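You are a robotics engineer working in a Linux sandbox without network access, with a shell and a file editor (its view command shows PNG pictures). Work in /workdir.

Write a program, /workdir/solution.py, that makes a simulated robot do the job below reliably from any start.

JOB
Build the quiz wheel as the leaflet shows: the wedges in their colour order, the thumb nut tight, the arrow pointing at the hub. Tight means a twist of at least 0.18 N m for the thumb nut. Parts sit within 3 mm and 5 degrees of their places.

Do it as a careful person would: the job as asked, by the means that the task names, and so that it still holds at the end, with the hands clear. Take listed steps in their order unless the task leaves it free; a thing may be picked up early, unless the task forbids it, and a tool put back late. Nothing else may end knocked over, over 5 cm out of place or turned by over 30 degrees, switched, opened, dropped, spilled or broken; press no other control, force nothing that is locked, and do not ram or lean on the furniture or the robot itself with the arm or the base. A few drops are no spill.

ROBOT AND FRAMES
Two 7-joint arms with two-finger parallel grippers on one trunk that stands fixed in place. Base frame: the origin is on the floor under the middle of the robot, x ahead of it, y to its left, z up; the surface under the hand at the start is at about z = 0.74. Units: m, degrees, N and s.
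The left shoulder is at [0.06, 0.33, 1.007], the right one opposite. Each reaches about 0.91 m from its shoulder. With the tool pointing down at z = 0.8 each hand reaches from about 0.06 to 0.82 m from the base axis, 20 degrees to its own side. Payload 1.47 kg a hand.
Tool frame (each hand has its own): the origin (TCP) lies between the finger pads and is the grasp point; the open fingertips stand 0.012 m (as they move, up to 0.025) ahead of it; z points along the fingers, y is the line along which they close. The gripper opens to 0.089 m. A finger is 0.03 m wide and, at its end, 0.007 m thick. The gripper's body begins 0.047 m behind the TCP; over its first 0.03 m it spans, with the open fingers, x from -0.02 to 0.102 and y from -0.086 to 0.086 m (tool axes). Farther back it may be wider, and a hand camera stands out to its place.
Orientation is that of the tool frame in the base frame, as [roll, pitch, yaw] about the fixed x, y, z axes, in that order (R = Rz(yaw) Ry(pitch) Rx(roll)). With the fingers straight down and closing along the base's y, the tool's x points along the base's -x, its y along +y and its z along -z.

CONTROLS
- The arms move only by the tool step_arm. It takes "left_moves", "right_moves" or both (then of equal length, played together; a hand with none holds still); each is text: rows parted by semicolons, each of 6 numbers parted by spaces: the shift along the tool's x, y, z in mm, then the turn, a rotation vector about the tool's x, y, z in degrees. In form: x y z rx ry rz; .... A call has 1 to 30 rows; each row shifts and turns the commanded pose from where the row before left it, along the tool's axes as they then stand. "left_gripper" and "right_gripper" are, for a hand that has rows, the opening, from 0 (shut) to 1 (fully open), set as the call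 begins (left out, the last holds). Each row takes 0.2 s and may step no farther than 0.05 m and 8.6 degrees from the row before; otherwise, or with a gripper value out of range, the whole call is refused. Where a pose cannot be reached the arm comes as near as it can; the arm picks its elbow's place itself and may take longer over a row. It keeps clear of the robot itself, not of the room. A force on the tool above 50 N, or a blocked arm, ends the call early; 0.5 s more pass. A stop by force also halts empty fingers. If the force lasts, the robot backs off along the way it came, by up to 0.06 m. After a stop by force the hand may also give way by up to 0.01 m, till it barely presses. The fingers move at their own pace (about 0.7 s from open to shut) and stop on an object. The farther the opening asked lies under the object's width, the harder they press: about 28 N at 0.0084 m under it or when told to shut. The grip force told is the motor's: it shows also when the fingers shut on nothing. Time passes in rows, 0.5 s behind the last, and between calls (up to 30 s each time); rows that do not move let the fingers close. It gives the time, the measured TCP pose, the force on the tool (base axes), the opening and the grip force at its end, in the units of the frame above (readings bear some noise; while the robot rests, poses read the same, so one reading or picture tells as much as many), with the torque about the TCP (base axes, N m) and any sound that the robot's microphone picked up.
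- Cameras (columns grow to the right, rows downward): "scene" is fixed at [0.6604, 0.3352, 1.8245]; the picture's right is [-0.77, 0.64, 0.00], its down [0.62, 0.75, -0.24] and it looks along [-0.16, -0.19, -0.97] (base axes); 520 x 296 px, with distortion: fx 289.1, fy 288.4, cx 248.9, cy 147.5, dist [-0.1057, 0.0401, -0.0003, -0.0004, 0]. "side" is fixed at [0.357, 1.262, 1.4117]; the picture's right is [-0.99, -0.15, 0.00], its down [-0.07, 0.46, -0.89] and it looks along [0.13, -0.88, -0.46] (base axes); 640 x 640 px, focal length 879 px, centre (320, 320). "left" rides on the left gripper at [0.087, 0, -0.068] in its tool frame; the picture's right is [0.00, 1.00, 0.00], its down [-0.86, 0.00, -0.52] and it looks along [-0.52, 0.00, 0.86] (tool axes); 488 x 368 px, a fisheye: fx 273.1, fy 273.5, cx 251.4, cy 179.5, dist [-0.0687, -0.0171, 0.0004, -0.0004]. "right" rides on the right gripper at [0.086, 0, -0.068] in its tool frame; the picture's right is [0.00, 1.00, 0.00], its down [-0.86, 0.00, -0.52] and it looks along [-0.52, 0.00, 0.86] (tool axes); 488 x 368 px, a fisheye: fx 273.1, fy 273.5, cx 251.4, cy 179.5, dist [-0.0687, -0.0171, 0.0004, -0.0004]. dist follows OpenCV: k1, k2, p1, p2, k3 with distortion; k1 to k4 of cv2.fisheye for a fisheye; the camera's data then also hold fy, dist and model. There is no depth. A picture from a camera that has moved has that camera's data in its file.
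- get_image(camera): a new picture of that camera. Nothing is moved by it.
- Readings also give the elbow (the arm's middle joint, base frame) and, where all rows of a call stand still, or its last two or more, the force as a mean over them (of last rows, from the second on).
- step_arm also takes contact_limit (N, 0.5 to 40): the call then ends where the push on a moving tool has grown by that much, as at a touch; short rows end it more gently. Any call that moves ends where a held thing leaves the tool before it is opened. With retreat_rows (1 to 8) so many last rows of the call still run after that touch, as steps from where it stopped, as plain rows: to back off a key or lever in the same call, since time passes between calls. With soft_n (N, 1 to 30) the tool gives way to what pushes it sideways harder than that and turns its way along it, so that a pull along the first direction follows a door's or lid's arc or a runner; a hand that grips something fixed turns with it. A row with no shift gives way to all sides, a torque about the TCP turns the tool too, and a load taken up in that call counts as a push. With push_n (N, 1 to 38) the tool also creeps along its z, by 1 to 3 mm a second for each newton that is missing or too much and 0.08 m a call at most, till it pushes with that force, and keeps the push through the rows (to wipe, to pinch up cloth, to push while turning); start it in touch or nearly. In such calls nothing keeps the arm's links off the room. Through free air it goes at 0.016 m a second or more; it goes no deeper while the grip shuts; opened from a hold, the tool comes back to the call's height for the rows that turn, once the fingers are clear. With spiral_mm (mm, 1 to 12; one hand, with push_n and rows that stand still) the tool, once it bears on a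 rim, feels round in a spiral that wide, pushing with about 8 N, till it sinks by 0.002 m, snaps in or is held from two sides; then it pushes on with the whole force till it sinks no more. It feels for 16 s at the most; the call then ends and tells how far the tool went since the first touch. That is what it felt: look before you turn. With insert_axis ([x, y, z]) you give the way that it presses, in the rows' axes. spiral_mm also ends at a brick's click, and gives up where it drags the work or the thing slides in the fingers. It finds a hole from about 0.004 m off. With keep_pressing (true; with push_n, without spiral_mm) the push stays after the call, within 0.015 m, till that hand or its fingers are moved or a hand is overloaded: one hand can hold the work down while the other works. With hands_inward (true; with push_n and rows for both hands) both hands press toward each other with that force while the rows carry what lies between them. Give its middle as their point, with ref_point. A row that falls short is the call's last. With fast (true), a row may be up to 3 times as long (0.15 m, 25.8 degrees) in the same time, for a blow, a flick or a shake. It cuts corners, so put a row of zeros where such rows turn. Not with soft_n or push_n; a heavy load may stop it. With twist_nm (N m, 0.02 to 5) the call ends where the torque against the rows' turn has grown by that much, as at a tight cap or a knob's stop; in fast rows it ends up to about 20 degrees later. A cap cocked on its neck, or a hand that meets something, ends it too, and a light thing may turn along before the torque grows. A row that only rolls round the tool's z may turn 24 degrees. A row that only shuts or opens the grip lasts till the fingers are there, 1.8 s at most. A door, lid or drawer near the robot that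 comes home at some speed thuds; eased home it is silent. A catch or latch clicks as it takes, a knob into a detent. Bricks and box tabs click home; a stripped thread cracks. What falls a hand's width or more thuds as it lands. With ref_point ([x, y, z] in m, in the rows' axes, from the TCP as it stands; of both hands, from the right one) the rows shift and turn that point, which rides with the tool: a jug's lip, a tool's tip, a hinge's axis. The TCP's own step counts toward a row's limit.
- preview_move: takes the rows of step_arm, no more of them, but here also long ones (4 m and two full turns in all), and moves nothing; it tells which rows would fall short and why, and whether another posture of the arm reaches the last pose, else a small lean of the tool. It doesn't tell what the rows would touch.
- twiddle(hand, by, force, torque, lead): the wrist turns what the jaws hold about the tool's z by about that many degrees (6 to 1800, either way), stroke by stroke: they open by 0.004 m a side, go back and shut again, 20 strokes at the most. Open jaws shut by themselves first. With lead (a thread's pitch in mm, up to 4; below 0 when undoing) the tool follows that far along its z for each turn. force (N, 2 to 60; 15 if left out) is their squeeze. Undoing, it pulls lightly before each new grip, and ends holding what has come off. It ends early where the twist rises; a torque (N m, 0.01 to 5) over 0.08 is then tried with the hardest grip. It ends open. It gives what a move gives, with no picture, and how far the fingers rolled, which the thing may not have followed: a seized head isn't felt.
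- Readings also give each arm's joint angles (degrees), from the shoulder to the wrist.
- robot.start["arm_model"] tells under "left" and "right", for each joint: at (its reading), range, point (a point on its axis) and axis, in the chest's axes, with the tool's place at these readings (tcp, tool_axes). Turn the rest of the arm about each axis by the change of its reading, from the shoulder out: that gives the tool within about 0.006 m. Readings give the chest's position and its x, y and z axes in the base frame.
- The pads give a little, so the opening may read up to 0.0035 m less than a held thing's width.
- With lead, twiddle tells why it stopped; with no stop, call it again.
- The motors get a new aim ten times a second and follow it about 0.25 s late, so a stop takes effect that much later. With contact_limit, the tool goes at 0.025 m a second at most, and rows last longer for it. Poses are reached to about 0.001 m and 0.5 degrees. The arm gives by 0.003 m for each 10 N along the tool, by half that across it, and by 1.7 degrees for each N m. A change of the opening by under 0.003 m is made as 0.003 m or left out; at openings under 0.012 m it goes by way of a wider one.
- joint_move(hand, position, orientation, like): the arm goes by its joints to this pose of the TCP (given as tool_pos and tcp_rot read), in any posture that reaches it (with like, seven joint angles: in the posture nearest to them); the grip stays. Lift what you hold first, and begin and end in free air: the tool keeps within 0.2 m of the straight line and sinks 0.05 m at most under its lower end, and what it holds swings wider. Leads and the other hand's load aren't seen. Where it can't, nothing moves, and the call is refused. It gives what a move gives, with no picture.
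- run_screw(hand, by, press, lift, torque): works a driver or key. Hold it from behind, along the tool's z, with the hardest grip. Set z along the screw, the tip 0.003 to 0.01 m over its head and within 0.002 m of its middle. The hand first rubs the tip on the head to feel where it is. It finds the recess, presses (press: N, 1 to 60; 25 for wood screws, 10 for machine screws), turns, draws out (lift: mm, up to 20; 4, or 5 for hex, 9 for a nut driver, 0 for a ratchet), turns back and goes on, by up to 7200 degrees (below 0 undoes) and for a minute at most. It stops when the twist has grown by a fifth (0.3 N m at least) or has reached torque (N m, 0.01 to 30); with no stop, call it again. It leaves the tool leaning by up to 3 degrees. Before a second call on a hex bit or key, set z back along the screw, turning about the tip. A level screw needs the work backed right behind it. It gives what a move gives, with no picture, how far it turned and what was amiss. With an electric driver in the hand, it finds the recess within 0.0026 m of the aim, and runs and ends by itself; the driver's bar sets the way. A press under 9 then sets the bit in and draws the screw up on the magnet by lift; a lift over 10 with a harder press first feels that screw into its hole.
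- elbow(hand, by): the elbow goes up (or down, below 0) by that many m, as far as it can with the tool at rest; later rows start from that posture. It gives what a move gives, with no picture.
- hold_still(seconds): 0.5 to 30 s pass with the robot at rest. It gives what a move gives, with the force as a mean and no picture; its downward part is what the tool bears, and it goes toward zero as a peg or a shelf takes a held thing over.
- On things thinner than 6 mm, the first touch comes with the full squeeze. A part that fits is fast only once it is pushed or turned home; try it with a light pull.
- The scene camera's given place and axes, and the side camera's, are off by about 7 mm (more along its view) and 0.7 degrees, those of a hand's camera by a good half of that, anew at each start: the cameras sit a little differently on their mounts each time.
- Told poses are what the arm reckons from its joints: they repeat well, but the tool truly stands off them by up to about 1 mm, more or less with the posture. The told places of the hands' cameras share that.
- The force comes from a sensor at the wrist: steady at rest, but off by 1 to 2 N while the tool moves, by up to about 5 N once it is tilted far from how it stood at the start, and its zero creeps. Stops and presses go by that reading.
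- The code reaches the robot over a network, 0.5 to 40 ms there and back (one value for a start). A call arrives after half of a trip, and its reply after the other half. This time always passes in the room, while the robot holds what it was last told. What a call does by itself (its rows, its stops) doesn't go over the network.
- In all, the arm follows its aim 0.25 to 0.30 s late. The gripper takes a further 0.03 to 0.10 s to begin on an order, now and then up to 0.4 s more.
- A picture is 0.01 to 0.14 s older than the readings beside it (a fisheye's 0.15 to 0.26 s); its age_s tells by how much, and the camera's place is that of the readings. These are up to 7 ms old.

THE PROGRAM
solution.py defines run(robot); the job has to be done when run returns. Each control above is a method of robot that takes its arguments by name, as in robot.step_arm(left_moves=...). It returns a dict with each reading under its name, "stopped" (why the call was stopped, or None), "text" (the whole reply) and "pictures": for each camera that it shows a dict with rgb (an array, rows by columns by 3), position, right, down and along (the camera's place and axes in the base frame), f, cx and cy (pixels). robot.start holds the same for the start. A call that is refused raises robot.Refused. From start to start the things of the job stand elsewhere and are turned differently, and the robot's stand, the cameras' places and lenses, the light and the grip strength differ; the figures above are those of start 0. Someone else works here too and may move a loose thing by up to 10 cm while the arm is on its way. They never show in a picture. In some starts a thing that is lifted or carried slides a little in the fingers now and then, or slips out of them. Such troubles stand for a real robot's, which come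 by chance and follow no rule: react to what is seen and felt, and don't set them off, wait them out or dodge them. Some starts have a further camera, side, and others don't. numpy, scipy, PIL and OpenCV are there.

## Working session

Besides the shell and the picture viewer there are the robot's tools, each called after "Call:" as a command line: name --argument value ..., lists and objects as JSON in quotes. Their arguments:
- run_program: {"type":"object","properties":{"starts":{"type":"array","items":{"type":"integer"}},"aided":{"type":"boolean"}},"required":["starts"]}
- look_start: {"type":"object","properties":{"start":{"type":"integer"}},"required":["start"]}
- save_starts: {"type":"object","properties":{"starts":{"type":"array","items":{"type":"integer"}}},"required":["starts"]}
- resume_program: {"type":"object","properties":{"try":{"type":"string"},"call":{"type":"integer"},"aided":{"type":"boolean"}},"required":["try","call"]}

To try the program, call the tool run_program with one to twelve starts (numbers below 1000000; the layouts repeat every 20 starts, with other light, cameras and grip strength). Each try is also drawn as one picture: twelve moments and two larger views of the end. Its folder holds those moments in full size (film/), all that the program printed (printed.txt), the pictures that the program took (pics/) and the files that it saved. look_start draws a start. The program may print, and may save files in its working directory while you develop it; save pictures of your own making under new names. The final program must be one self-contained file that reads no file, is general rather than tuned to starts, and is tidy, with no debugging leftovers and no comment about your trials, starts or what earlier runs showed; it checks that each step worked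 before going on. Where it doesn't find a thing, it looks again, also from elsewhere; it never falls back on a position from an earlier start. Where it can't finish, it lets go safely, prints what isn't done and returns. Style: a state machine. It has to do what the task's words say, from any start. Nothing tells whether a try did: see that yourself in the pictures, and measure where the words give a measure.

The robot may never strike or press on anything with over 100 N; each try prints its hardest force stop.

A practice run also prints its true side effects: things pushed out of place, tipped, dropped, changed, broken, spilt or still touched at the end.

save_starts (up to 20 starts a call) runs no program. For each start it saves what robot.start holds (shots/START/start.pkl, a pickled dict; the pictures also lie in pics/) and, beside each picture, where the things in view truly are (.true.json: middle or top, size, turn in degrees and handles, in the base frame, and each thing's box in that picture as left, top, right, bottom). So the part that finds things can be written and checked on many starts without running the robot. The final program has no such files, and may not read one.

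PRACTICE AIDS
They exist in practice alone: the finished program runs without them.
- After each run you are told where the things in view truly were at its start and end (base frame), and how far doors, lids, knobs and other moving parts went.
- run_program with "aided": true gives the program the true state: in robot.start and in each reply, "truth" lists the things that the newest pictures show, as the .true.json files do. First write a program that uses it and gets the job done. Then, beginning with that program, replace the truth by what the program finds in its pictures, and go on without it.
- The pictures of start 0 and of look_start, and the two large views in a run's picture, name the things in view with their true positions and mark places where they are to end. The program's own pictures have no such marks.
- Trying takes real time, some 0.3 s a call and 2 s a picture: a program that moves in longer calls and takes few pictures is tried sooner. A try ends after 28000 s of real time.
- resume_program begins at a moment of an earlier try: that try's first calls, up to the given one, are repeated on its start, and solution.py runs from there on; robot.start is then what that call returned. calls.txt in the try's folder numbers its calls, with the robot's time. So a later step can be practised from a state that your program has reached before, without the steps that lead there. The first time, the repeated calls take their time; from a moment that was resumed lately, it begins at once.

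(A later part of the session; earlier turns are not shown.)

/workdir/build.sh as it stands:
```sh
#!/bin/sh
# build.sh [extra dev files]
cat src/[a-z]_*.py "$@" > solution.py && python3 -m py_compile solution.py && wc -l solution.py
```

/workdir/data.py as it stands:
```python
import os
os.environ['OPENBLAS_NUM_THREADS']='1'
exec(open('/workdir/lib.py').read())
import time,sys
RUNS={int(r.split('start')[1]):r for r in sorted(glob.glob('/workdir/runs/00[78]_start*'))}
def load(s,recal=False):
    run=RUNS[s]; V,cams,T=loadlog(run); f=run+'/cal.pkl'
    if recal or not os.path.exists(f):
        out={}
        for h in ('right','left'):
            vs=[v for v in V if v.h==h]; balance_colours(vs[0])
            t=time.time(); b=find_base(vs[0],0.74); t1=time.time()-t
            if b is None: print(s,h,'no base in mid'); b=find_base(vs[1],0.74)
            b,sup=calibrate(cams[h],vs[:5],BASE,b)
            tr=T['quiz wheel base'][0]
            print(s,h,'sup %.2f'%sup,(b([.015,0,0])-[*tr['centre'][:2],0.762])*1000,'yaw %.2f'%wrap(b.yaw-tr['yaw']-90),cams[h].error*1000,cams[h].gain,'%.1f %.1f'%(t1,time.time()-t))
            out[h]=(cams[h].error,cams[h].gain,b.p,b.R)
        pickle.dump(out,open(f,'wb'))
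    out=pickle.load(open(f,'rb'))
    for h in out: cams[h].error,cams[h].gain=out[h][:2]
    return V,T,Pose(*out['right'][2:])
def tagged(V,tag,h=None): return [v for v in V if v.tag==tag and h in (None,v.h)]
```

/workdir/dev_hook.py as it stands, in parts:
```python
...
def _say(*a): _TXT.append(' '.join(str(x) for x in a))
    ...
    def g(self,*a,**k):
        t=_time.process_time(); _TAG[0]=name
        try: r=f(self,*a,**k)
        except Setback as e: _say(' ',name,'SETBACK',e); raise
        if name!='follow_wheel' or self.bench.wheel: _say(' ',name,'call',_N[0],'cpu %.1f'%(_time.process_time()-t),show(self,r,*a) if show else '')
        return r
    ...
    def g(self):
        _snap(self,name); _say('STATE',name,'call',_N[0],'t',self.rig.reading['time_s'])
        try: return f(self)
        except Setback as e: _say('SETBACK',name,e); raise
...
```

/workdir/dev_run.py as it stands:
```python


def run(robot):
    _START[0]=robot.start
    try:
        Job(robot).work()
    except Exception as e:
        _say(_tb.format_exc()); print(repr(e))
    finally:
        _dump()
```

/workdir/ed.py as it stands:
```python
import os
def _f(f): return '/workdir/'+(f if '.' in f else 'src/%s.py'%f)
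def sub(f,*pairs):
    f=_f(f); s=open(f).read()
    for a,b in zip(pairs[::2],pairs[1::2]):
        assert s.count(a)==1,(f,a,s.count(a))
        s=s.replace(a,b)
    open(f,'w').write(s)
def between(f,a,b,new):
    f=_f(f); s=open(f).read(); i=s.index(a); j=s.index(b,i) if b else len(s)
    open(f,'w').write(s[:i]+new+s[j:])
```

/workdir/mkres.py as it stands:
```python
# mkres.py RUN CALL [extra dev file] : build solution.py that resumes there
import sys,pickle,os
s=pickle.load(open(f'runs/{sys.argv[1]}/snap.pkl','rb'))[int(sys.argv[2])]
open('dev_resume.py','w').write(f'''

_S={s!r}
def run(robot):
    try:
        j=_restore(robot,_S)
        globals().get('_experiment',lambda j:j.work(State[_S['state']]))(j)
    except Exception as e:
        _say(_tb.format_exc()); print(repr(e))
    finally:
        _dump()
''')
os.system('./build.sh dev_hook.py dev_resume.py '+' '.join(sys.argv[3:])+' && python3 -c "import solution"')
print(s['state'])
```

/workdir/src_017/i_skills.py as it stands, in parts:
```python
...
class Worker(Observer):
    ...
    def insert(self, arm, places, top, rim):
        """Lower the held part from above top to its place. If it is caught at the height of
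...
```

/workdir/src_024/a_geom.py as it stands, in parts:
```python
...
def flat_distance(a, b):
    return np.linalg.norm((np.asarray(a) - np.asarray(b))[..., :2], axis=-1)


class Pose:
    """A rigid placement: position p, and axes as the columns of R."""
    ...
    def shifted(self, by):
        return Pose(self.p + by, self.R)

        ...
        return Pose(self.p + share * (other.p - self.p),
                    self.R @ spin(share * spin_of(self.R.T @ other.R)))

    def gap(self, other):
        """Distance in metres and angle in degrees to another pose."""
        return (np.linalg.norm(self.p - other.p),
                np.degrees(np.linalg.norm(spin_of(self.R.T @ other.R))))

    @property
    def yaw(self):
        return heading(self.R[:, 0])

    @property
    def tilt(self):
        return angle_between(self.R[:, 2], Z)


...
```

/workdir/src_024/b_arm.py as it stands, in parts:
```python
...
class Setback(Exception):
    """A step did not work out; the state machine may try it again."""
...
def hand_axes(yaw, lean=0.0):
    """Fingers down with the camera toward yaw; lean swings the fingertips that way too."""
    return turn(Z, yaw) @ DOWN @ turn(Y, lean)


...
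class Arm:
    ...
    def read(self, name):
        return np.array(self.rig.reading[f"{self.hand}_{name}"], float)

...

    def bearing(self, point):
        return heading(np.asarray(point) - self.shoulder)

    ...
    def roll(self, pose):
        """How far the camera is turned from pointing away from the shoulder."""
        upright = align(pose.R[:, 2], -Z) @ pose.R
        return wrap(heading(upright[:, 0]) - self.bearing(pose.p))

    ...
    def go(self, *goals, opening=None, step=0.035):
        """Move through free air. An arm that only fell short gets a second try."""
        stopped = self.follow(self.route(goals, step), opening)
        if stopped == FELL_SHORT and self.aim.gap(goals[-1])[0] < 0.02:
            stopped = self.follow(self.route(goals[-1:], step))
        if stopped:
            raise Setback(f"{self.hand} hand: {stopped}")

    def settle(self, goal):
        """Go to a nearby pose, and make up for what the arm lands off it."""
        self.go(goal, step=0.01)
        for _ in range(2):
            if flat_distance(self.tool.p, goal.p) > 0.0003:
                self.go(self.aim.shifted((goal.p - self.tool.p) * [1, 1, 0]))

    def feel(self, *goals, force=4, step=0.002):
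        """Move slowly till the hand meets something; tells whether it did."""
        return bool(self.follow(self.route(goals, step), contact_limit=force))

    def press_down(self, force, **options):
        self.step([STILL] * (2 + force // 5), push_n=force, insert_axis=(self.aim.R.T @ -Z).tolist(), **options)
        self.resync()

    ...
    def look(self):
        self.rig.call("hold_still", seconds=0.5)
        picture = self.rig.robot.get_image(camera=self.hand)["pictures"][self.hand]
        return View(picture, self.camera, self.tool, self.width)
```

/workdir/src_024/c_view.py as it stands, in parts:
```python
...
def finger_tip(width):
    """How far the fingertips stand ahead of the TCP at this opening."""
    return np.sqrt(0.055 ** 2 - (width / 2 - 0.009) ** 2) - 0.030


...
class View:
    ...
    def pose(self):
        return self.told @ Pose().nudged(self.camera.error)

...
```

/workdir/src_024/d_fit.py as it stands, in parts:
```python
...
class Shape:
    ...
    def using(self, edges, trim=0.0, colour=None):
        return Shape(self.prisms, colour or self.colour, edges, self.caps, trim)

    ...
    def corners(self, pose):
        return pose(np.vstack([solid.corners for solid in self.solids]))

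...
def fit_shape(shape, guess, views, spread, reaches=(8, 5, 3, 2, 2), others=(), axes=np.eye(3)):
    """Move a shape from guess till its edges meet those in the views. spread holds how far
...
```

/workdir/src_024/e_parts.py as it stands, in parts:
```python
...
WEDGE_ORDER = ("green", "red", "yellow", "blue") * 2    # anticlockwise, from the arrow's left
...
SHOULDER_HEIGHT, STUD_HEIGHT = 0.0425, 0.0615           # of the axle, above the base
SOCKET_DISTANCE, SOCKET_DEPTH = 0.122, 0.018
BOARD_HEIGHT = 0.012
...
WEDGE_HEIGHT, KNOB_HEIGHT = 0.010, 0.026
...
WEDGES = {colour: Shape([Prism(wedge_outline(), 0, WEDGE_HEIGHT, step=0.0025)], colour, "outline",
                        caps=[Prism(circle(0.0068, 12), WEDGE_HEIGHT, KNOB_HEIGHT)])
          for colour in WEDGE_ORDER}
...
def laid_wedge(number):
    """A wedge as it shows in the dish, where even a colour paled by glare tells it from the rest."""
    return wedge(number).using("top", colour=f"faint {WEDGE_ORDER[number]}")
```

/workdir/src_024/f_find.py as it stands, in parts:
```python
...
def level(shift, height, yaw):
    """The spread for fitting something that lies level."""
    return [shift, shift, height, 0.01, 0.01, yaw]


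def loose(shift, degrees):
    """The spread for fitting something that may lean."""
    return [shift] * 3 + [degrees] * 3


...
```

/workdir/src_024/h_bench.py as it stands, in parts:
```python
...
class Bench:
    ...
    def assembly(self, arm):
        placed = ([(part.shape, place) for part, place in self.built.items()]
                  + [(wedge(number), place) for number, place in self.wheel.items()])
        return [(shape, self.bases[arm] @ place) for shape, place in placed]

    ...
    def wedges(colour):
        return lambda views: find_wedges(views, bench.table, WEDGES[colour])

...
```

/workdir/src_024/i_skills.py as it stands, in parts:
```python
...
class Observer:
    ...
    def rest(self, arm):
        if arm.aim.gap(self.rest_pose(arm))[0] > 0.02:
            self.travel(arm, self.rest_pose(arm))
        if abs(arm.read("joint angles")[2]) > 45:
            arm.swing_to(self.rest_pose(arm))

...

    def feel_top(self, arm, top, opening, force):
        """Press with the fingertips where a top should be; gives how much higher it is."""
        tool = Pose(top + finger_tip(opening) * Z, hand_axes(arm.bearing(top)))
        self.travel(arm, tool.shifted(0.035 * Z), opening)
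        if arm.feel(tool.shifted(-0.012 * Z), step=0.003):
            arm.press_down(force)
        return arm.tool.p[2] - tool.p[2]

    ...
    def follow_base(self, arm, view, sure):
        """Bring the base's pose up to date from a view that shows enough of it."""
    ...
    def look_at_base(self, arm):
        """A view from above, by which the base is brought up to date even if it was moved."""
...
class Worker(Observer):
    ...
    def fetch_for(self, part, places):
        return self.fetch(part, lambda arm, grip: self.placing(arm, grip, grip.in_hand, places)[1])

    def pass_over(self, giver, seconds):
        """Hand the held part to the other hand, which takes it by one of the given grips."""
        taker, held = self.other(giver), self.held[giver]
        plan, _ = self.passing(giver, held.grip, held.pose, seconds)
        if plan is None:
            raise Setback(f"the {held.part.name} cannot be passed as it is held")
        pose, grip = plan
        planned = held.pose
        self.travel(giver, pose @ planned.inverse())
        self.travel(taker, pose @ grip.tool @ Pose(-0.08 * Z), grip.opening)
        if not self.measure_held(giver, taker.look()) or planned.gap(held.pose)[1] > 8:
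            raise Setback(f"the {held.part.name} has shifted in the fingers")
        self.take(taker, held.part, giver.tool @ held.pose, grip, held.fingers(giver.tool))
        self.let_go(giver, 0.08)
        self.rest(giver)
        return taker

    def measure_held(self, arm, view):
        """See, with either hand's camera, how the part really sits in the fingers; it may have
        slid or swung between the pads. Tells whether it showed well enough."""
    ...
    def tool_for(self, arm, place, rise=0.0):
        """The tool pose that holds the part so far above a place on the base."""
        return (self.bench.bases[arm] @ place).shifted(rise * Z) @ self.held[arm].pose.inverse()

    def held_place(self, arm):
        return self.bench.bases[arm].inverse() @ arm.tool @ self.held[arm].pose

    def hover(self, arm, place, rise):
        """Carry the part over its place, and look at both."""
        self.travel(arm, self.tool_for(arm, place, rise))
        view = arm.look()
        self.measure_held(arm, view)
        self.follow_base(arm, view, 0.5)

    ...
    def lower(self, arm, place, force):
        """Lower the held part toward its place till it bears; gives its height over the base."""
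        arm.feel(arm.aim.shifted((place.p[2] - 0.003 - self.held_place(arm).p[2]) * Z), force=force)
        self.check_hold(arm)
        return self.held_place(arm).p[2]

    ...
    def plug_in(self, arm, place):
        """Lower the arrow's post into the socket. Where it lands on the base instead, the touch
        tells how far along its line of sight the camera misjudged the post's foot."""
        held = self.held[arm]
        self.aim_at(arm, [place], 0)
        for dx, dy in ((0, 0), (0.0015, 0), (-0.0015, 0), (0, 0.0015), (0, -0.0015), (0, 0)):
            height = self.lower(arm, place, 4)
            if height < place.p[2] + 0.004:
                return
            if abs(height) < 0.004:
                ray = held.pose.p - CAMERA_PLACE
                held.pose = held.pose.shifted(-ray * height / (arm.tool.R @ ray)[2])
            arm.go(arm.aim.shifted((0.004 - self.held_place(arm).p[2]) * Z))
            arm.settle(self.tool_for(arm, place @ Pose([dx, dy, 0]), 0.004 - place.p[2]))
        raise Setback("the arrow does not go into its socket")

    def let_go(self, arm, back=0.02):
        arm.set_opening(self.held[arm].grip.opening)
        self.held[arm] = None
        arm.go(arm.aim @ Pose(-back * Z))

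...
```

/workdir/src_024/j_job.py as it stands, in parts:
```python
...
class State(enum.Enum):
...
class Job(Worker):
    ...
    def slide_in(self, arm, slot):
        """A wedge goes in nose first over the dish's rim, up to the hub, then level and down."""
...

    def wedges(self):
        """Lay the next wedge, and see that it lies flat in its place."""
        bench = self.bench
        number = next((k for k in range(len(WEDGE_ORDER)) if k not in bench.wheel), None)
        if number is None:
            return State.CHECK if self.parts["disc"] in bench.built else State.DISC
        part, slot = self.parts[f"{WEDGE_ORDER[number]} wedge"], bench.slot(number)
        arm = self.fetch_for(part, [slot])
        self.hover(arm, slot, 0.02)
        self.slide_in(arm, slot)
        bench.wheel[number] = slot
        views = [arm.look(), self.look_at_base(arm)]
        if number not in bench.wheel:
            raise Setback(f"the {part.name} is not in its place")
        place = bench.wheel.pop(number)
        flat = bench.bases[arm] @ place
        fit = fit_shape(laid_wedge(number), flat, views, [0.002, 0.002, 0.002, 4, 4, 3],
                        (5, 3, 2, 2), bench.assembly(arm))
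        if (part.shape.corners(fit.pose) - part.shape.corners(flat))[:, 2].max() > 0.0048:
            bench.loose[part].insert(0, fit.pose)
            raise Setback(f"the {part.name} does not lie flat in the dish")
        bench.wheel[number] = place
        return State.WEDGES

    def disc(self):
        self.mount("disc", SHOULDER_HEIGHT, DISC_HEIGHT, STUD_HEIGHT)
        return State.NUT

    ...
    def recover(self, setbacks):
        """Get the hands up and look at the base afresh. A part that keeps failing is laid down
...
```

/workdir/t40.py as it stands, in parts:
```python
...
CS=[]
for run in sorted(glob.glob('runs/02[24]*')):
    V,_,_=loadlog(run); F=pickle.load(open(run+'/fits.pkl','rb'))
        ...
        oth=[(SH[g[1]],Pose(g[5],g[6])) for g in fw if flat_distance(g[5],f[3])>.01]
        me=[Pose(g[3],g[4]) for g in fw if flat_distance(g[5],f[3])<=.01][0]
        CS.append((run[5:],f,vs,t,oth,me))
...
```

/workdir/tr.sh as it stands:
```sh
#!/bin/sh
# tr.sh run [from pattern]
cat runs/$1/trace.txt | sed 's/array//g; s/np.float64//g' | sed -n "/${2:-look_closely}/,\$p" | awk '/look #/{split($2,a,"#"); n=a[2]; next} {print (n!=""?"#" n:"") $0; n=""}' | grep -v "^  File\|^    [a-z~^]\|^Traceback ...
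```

```bash
cd /workdir && cat > t53.py <<'E'
src=open('t40.py').read().split('def rep')[0].replace("sorted(glob.glob('runs/02[24]*'))","sorted(glob.glob('runs/02[24]*')+glob.glob('runs/018_start107'))")
exec(src.replace("me=[Pose(g[3],g[4]) for g in fw if flat_distance(g[5],f[3])<=.01][0]","me=Pose(f[3],f[4])"))
R=[]
for run,f,vs,t,oth,me in CS:
    sh=WEDGES[f[1]].using('top',colour='faint '+f[1])
    fl=fit_shape(sh,me,vs,level(.002,.0001,3),(5,3,2,2),oth)
    p=fit_shape(sh,me,vs,[0.002,0.002,0.002,4,4,3],(5,3,2,2),oth); z=(sh.corners(p.pose)-sh.corners(me))[:,2]
    R.append((z.max()*1000,run,f[2][0],f[1],round(p.pose.tilt,1),t['tilt'],round(t['centre'][2],3),round(fl.support,2),round(p.support,2)))
    for v in vs: v.maps.clear()
R.sort(reverse=True)
for r in R[:16]: print('%.1f'%r[0],*r[1:])
print('lowest flat support'); 
for r in sorted(R,key=lambda r:r[-2])[:8]: print('%.1f'%r[0],*r[1:])
print([r for r in R if r[5]>2])
E
python3 t53.py
```

```text
8.0 024_start148 35 red 7.5 0 0.792 0.55 0.93
5.7 024_start148 49 red 4.0 0 0.792 0.69 0.97
5.3 024_start148 63 red 3.8 0 0.792 0.73 0.95
5.2 024_start153 64 red 4.3 0 0.792 0.99 0.92
5.1 024_start147 34 red 5.7 0 0.792 0.62 0.86
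5.1 024_start148 56 red 3.6 0 0.792 0.89 0.93
4.9 024_start148 42 red 3.7 0 0.792 0.69 0.95
4.8 024_start155 34 red 5.0 0 0.792 0.78 0.77
4.6 024_start148 70 red 3.9 1 0.791 1.0 0.87
4.0 022_start138 77 blue 3.0 0 0.792 0.99 0.95
3.9 024_start147 81 blue 2.5 0 0.792 0.98 0.89
3.8 018_start107 34 red 5.4 0 0.792 0.79 0.78
3.2 022_start123 98 blue 3.0 0 0.792 0.8 0.84
3.1 022_start136 62 red 1.7 0 0.792 0.73 0.91
3.0 024_start147 41 red 3.6 0 0.792 0.65 0.68
3.0 024_start145 68 red 1.9 0 0.792 1.0 0.86
lowest flat support
8.0 024_start148 35 red 7.5 0 0.792 0.55 0.93
5.1 024_start147 34 red 5.7 0 0.792 0.62 0.86
2.5 024_start140 58 red 0.4 0 0.792 0.63 0.81
3.0 024_start147 41 red 3.6 0 0.792 0.65 0.68
0.7 022_start136 44 yellow 1.9 0 0.792 0.68 0.85
-0.9 018_start107 63 yellow 1.9 1 0.791 0.68 0.91
5.7 024_start148 49 red 4.0 0 0.792 0.69 0.97
4.9 024_start148 42 red 3.7 0 0.792 0.69 0.95
[]
```

```bash
cd /workdir && cat > e.py <<'E'
from ed import *
sub('i_skills',
'''    def feel_top(self, arm, top, opening, force):
        """Press with the fingertips where a top should be; gives how much higher it is."""
        tool = Pose(top + finger_tip(opening) * Z, hand_axes(arm.bearing(top)))
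''','''    def feel_top(self, arm, top, opening, force, roll=0.0):
        """Press with the fingertips where a top should be; gives how much higher it is."""
        tool = Pose(top + finger_tip(opening) * Z, hand_axes(arm.bearing(top) + roll))
''',
'self.follow_base(arm, view, 0.5)','self.follow_base(arm, view, 0.4)',
'''        self.rest(giver)
        return taker
''','''        self.rest(giver)
        if taker.swivel > 75:
            self.rest(taker)
        return taker
''',
'''        if abs(arm.read("joint angles")[2]) > 45:
''','''        if arm.swivel > 45:
''',
'''            height = self.lower(arm, place, 4)
            if height < place.p[2] + 0.004:
                return
            if abs(height) < 0.004:
''','''            self.lower(arm, place, 4)
            arm.press_down(8)
            height = self.held_place(arm).p[2]
            if height < place.p[2] / 2:
                return
            if abs(height) < 0.003:
''',
'''            arm.go(arm.aim.shifted((0.004 - self.held_place(arm).p[2]) * Z))
''','''            arm.go(arm.aim.shifted((0.008 - self.held_place(arm).p[2]) * Z))
''')
sub('b_arm','''    def bearing(self, point):
''','''    @property
    def swivel(self):
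        """How far the elbow has swung aside, in degrees."""
        return abs(self.read("joint angles")[2])

    def bearing(self, point):
''')
sub('e_parts','0.122, 0.018','0.122, 0.017')
between('j_job','    def wedges(self):','    def disc(self):','''    def wedges(self):
        """Lay the next wedge and see that it is in its place. If it looks tilted, feel its outer end."""
        bench = self.bench
        number = next((k for k in range(len(WEDGE_ORDER)) if k not in bench.wheel), None)
        if number is None:
            return State.CHECK if self.parts["disc"] in bench.built else State.DISC
        part, slot = self.parts[f"{WEDGE_ORDER[number]} wedge"], bench.slot(number)
        arm = self.fetch_for(part, [slot])
        self.hover(arm, slot, 0.02)
        self.slide_in(arm, slot)
        bench.wheel[number] = slot
        views = [arm.look(), self.look_at_base(arm)]
        if number not in bench.wheel:
            raise Setback(f"the {part.name} is not in its place")
        place = bench.wheel.pop(number)
        flat = bench.bases[arm] @ place
        fit = fit_shape(laid_wedge(number), flat, views, [0.002, 0.002, 0.002, 4, 4, 3],
                        (5, 3, 2, 2), bench.assembly(arm))
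        tilted = (part.shape.corners(fit.pose) - part.shape.corners(flat))[:, 2].max() > 0.003
        if tilted and self.feel_top(arm, flat([0.03, 0, WEDGE_HEIGHT]), 0, 3, arm.roll(views[0].tool)) > 0.002:
            bench.loose[part].insert(0, fit.pose)
            raise Setback(f"the {part.name} does not lie flat in the dish")
        bench.wheel[number] = place
        return State.WEDGES

''')
E
python3 e.py; grep -n "STATE" runs/024_start148/trace.txt | head -12; grep -n "STATE ARROW" runs/024_start{145,155,152}/trace.txt; cat dev_x.py | head -30
```

```text
1:STATE SURVEY call 0 t 0.0
31:STATE COLLAR call 58 t 106.4
52:STATE DISH call 95 t 174.6
73:STATE WEDGES call 128 t 222.6
95:STATE WEDGES call 166 t 281.0
120:STATE WEDGES call 205 t 344.3
145:STATE WEDGES call 239 t 393.7
170:STATE WEDGES call 275 t 444.6
195:STATE WEDGES call 309 t 495.8
220:STATE WEDGES call 343 t 545.1
241:STATE WEDGES call 374 t 592.1
262:STATE WEDGES call 409 t 648.5
runs/024_start145/trace.txt:319:STATE ARROW call 524 t 979.1
runs/024_start145/trace.txt:352:STATE ARROW call 602 t 1126.2
runs/024_start155/trace.txt:342:STATE ARROW call 558 t 1021.9
runs/024_start155/trace.txt:365:STATE ARROW call 598 t 1123.3
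runs/024_start152/trace.txt:315:STATE ARROW call 498 t 966.7


def _experiment(j):
    j.bench.fallen[j.parts['yellow wedge']]=np.array([.7,.241,.74])
    j.wedges()
```

```bash
cd /workdir && cat > dev_x.py <<'E'


def _experiment(j):
    j.wedges()
    arm=j.left
    for k,p in j.bench.wheel.items():
        j.feel_top(arm,(j.bench.bases[arm]@p)([0.03,0,WEDGE_HEIGHT]),0,3)
    good=j.slide_in
    def bad(arm,slot):
        arm.settle(j.tool_for(arm,slot@Pose([.003,0,.016])))
        arm.feel(arm.aim.shifted(-.02*Z),step=.0012); j.let_go(arm,.035)
    j.slide_in=bad
    try: j.wedges()
    except Setback as e: _say('XX',e)
    j.slide_in=good
    j.recover(1)
    j.wedges()
E
python3 mkres.py 024_start148 166 dev_x.py
```

```text
2099 solution.py
WEDGES
```

Call:
resume_program --try "024_start148" --call 166 --aided true

```text
start 148: the program ran to its end; ended at 485 s after 121 calls; force stops 0; side effects: none; picture: runs/025_start148/film.png
truly, at the start (base frame, m): quiz wheel base middle [0.587, 0.067, 0.782], turned -87.0 degrees; bearing collar middle [0.569, -0.096, 0.758], turned 134.0 degrees; wheel dish middle [0.65, -0.242, 0.767], turned 90.0 degrees; blue wedge middle [0.707, 0.338, 0.761], turned -92.0 degrees; yellow wedge middle [0.707, 0.238, 0.761], turned -91.0 degrees; red wedge middle [0.456, 0.221, 0.76], turned 168.0 degrees; green wedge middle [0.512, 0.338, 0.761], turned -84.0 degrees; blue wedge middle [0.61, 0.338, 0.761], turned -99.0 degrees; yellow wedge middle [0.609, 0.238, 0.761], turned -93.0 degrees; red wedge middle [0.648, 0.463, 0.761], turned -138.0 degrees; green wedge middle [0.487, 0.531, 0.753], turned 164.0 degrees; hub disc middle [0.492, -0.202, 0.756], turned 90.0 degrees; arrow pointer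 middle [0.491, -0.081, 0.753], turned -58.0 degrees; thumb nut middle [0.492, -0.272, 0.76], turned 90.0 degrees; wedge board middle [0.61, 0.338, 0.744], turned -90.0 degrees; wheel parts board middle [0.61, -0.242, 0.758], turned -90.0 degrees
truly, at the end (base frame, m): quiz wheel base middle [0.587, 0.067, 0.782], turned -87.0 degrees; bearing collar middle [0.573, 0.066, 0.768], turned 156.0 degrees; wheel dish middle [0.573, 0.066, 0.789], turned 109.0 degrees; blue wedge middle [0.708, 0.338, 0.761], turned -92.0 degrees; yellow wedge middle [0.708, 0.238, 0.761], turned -91.0 degrees; red wedge middle [0.574, 0.123, 0.791], turned -1.0 degrees; green wedge middle [0.614, 0.106, 0.792], turned -46.0 degrees; blue wedge middle [0.516, 0.066, 0.792], turned 89.0 degrees; yellow wedge middle [0.533, 0.108, 0.791], turned 44.0 degrees; red wedge middle [0.648, 0.463, 0.761], turned -138.0 degrees; green wedge middle [0.487, 0.531, 0.753], turned 164.0 degrees; hub disc middle [0.492, -0.202, 0.756], turned 90.0 degrees; arrow pointer middle [0.491, -0.081, 0.753], turned -58.0 degrees; thumb nut middle [0.492, -0.272, 0.76], turned 90.0 degrees; wedge board middle [0.61, 0.338, 0.744], turned -90.0 degrees; wheel parts board middle [0.61, -0.242, 0.758], turned -90.0 degrees
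```

```bash
cd /workdir && ./tr.sh 025_start148 "STATE" 200 | grep -v "look_closely\|plan_grip\|take\|measure_held"; python3 - <<'E'
import pickle
L=pickle.load(open('/workdir/runs/025_start148/log.pkl','rb'))
for i,(tag,h,r,rr,*m) in enumerate(L):
    print(i,[(t['centre'],t['tilt']) for t in r['truth'] if 'yellow' in t['name'] and t['centre'][2]>.78])
E
```

```text
STATE WEDGES call 166 t 281.0
   call 181 step_arm left {'contact_limit': 4} -> row 15 (left): touch [454.8 235.4 785.7] F [-0.1, -0.3, 0.9] T [0.09, 0.08, 0.0] w 0.0264 t 307.5
   fit follow_base group2 sup 0.89 n204 moved [ 0.7 -0.5  0.1] [ 0.  -0.  -0.1]
   call 191 step_arm left {'contact_limit': 4} ->  [569.7 104.6 823.8] F [-0.2, 2.4, 0.0] T [0.14, 0.11, 0.03] w 0.0128 t 330.1
   call 192 step_arm left {'contact_limit': 4} -> row 11 (left): touch [569.7 107.5 816.9] F [0.5, 0.8, 0.3] T [0.14, 0.05, 0.03] w 0.0128 t 332.9
  let_go red wedge [ 1.4 47.7 18.6] yaw 88.9 tilt 0.2 F [ 0.4 -0.1 -0.3] call 193
#5   fit follow_base group2 sup 0.88 n261 moved [-0.8  0.4  0. ] [-0.  -0.   0.1]
  follow_wheel call 201 cpu 0.1 {0: '-2.6/1.9', 1: '-1.3/0.3'}
   fit wedges red sup 0.88 n156 moved [ 1.3 -1.3  2.5] [-0.9  0.7 -0. ]
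   call 204 step_arm left {'contact_limit': 4} -> row 15 (left): touch [569.9 147.3 811.1] F [0.3, -0.5, 0.5] T [0.06, 0.03, 0.0] w 0.0 t 353.0
   call 205 step_arm left {'push_n': 3} ->  [569.6 147.3 810.9] F [-0.1, 0.2, 3.6] T [0.02, 0.08, -0.02] w 0.0 t 354.0
  feel_top call 205 cpu 0.0 -2.0
   call 209 step_arm left {'contact_limit': 4} -> row 16 (left): touch [627.3 122.4 811. ] F [0.4, -0.6, 0.7] T [0.06, 0.06, 0.02] w 0.0 t 363.6
   call 210 step_arm left {'push_n': 3} ->  [627.6 122.1 810.9] F [-0.1, -0.3, 3.1] T [0.06, 0.11, 0.0] w 0.0 t 364.6
  feel_top call 210 cpu 0.0 -2.0
   call 214 step_arm left {'contact_limit': 4} -> row 16 (left): touch [570.4 147.2 810.7] F [0.5, -0.5, 0.8] T [0.06, 0.04, 0.0] w 0.0 t 372.2
   call 215 step_arm left {'push_n': 3} ->  [570.2 147.1 810.6] F [-0.1, 0.1, 3.5] T [0.05, 0.06, -0.03] w 0.0 t 373.2
  feel_top call 215 cpu 0.0 -2.3
STATE WEDGES call 215 t 373.2
   call 231 step_arm left {'contact_limit': 4} -> row 15 (left): touch [600.5 244.4 784.5] F [0.2, -0.5, 0.7] T [0.06, 0.05, 0.01] w 0.0264 t 396.6
   fit follow_base group2 sup 0.83 n236 moved [ 0.7 -0.4  0.1] [ 0.  -0.  -0.1]
   call 241 step_arm left {'contact_limit': 4} -> row 11 (left): touch [536.1  99.6 820.9] F [2.0, -2.6, 0.6] T [-0.01, 0.03, -0.02] w 0.0128 t 413.7
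  let_go yellow wedge [-34.3  37.8  23.6] yaw 133.6 tilt 0.3 F [ 2.  -2.6  0.6] call 241
#11   fit follow_base group2 sup 0.82 n261 moved [-0.4 -0.4  0.1] [-0.   0.   0.3]
  follow_wheel call 249 cpu 0.2 {0: '-3.9/0.5', 1: '-4.2/-0.2', 2: '-3.3/0.4'}
   fit wedges yellow sup 1.00 n99 moved [ 0.1  0.1 -0.5] [ 0.3 -0.1 -0.1]
#12   fit follow_base group2 sup 0.80 n261 moved [0.  0.  0.1] [-0.  0.  0.]
  follow_wheel call 254 cpu 0.2 {0: '-3.8/0.5', 1: '-4.3/0.8', 2: '-3.4/0.5'}
STATE WEDGES call 254 t 428.0
   call 269 step_arm left {'contact_limit': 4} -> row 15 (left): touch [599.7 338.4 783. ] F [0.5, -0.2, 0.3] T [0.03, 0.07, 0.01] w 0.0269 t 450.4
   fit follow_base group2 sup 0.68 n154 moved [ 0.1  1.4 -0. ] [ 0.   0.  -0.3]
   call 277 step_arm left {'contact_limit': 4} ->  [527.9  67.5 821.8] F [-1.6, -0.3, -0.7] T [0.0, 0.11, 0.0] w 0.0128 t 471.3
   call 278 step_arm left {'contact_limit': 4} -> row 11 (left): touch [525.3  67.5 814.9] F [-0.3, 0.0, 0.3] T [0.0, 0.14, 0.01] w 0.0128 t 474.1
  let_go blue wedge [-47.3   2.6  19. ] yaw 176.6 tilt 0.3 F [ 0.  -0.4  0. ] call 279
#18   fit follow_base group2 sup 0.88 n259 moved [ 0.4 -0.8  0. ] [-0.   0.   0.1]
  follow_wheel call 287 cpu 0.2 {0: '-3.9/0.3', 1: '-3.2/-0.2', 2: '-4.4/1.0', 3: '-4.4/1.0'}
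   fit wedges blue sup 1.00 n99 moved [ 0.4 -0.4  0.6] [-1.4  0.3  0.2]
0 []
1 []
2 []
3 []
4 []
5 []
6 []
7 []
8 []
9 [([0.53, 0.108, 0.809], 6)]
10 [([0.532, 0.106, 0.791], 1)]
11 [([0.532, 0.106, 0.791], 1)]
12 [([0.532, 0.106, 0.791], 1)]
13 [([0.532, 0.106, 0.791], 1)]
14 [([0.532, 0.106, 0.791], 1)]
15 [([0.532, 0.106, 0.791], 1)]
16 [([0.532, 0.106, 0.791], 1)]
17 [([0.533, 0.108, 0.791], 1)]
18 [([0.533, 0.108, 0.791], 1)]
```

```bash
cd /workdir && python3 - <<'E'
from ed import *
sub('j_job','arm.roll(views[0].tool)) > 0.002','arm.roll(views[0].tool)) > 0.001')
E
python3 mkres.py 024_start155 558
```

```text
2082 solution.py
ARROW
```

Call:
resume_program --try "024_start155" --call 558 --aided true

```text
start 155: the program ran to its end; ended at 1145 s after 58 calls; force stops 0; side effects: none; picture: runs/026_start155/film.png
truly, at the start (base frame, m): quiz wheel base middle [0.562, 0.0, 0.782], turned -92.0 degrees; bearing collar middle [0.403, -0.175, 0.754], turned 156.0 degrees; wheel dish middle [0.6, -0.292, 0.767], turned 90.0 degrees; blue wedge middle [0.657, 0.288, 0.761], turned -92.0 degrees; yellow wedge middle [0.679, 0.158, 0.761], turned -139.0 degrees; red wedge middle [0.462, 0.188, 0.761], turned -98.0 degrees; green wedge middle [0.462, 0.288, 0.761], turned -84.0 degrees; blue wedge middle [0.56, 0.288, 0.761], turned -99.0 degrees; yellow wedge middle [0.559, 0.188, 0.761], turned -93.0 degrees; red wedge middle [0.579, 0.427, 0.761], turned 0.0 degrees; green wedge middle [0.465, 0.403, 0.761], turned -20.0 degrees; hub disc middle [0.442, -0.252, 0.756], turned 90.0 degrees; arrow pointer middle [0.526, -0.146, 0.752], turned -149.0 degrees; thumb nut middle [0.442, -0.322, 0.76], turned 90.0 degrees;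 wedge board middle [0.56, 0.288, 0.744], turned -90.0 degrees; wheel parts board middle [0.56, -0.292, 0.758], turned -90.0 degrees
truly, at the end (base frame, m): quiz wheel base middle [0.562, 0.0, 0.782], turned -92.0 degrees; bearing collar middle [0.547, 0.001, 0.768], turned 171.0 degrees; wheel dish middle [0.547, 0.001, 0.789], turned 118.0 degrees; blue wedge middle [0.603, -0.007, 0.792], turned -96.0 degrees; yellow wedge middle [0.582, -0.045, 0.792], turned -141.0 degrees; red wedge middle [0.54, -0.056, 0.792], turned 174.0 degrees; green wedge middle [0.593, 0.038, 0.792], turned -52.0 degrees; blue wedge middle [0.49, 0.01, 0.792], turned 83.0 degrees; yellow wedge middle [0.512, 0.047, 0.792], turned 38.0 degrees; red wedge middle [0.554, 0.059, 0.792], turned -7.0 degrees; green wedge middle [0.502, -0.035, 0.792], turned 130.0 degrees; hub disc middle [0.548, 0.002, 0.81], turned 108.0 degrees; arrow pointer middle [0.651, -0.003, 0.781], turned -92.0 degrees; thumb nut middle [0.547, 0.001, 0.822], turned 100.0 degrees; wheel parts board middle [0.56, -0.292, 0.758], turned -90.0 degrees; wedge board middle [0.56, 0.288, 0.744], turned -90.0 degrees
The wheel is built.
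```

```bash
cd /workdir && ./tr.sh 026_start155 "STATE" 260 | tail -22; ./build.sh dev_hook.py dev_run.py; cp -r src src_027
```

```text
  plan_grip call 569 cpu 15.0 ('post', 'cost 2.8 lean 9 roll 101 open 26')
#2   fit take arrow sup 0.83 n135 moved [-0.7 -0.4 -0.3] [ 0.1 -0.6  0.1]
   call 575 step_arm right {'contact_limit': 4} ->  [ 524.  -165.5  781.6] F [0.1, 0.9, 0.6] T [-0.14, 0.01, 0.05] w 0.0256 t 1071.2
  take call 576 cpu 0.1 ('arrow', 0.012, ([ 0.3,  0. , -0.4]))
#3   fit measure_held arrow sup 0.93 n116 moved [-0.6 -0.1  0.7] [-2.  -0.9  0.5]
  measure_held call 582 cpu 0.1 (([ 0.5, -0.2, -1.8]), ([-0.5, -2. , -0.9]), 0.012)
#4   fit take arrow sup 0.81 n116 moved [-0.9 -0.5 -0.2] [-0.2 -0.5 -1.5]
   call 586 step_arm left {'contact_limit': 4} ->  [418.7 -98.6 918.1] F [0.2, 0.2, -0.5] T [-0.1, 0.02, 0.0] w 0.042 t 1091.6
  take call 587 cpu 0.1 ('arrow', 0.0279, ([0. , 0. , 0.8]))
  let_go arrow [-118.2 -173.3  110.6] yaw 2.9 tilt 56.8 F [0.2 0.6 0.1] call 587
#5   fit measure_held arrow sup 0.86 n122 moved [-1.3 -0.4 -0.8] [-0.   1.   0.1]
  measure_held call 596 cpu 0.2 (([-2.3,  0.5,  1.6]), ([-0.1, -1. , -0.1]), 0.0279)
   fit follow_base group2 sup 0.92 n191 moved [ 0.1 -0.4  0. ] [0. 0. 0.]
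   call 600 step_arm left {'contact_limit': 4} -> row 14 (left): touch [670.4  -3.6 828.2] F [-1.0, 0.4, 0.1] T [-0.12, -0.06, 0.0] w 0.0279 t 1123.5
   call 601 step_arm left {'push_n': 8} ->  [670.6  -3.8 828. ] F [-3.8, 1.8, 7.8] T [0.05, 0.16, 0.0] w 0.0279 t 1124.7
   call 602 step_arm left {'push_n': 15} ->  [671.7  -4.2 827.7] F [-5.6, 2.8, 14.8] T [0.09, 0.21, 0.0] w 0.0279 t 1126.2
  let_go arrow [123.4  -0.4 -17. ] yaw 179.9 tilt 0.2 F [-5.6  2.8 14.8] call 602
   SHORT call 604 left 1 from [671.4  -4.2 847.7] yaw -2.5 tilt 179.2 goal [671.4  -4.2 847.7] yaw -2.5 tilt 179.2 at [669.6  -3.9 836. ] yaw -2.5 tilt 179.3 joints [30.2, 54.6, -2.7, 56.8, 2.0, 68.1, 25.5] F [-0.7, 0.5, 0.3] 
STATE CHECK call 605 t 1129.9
#6   fit follow_base group2 sup 0.93 n227 moved [-0.1  0.6  0. ] [-0.  0. -0.]
  follow_wheel call 609 cpu 0.7 {0: '-4.3/-0.4', 1: '-4.8/-0.1', 2: '-5.3/0.5', 3: '-5.8/1.3', 4: '-3.4/0.6', 5: '-4.1/1.3', 6: '-4.8/1.7', 7: '-5.2/2.2'}
#8   fit check arrow sup 0.79 n193 moved [-0.8  0.   0.5] [ 0.5 -0.6  0.2]
2081 solution.py
```

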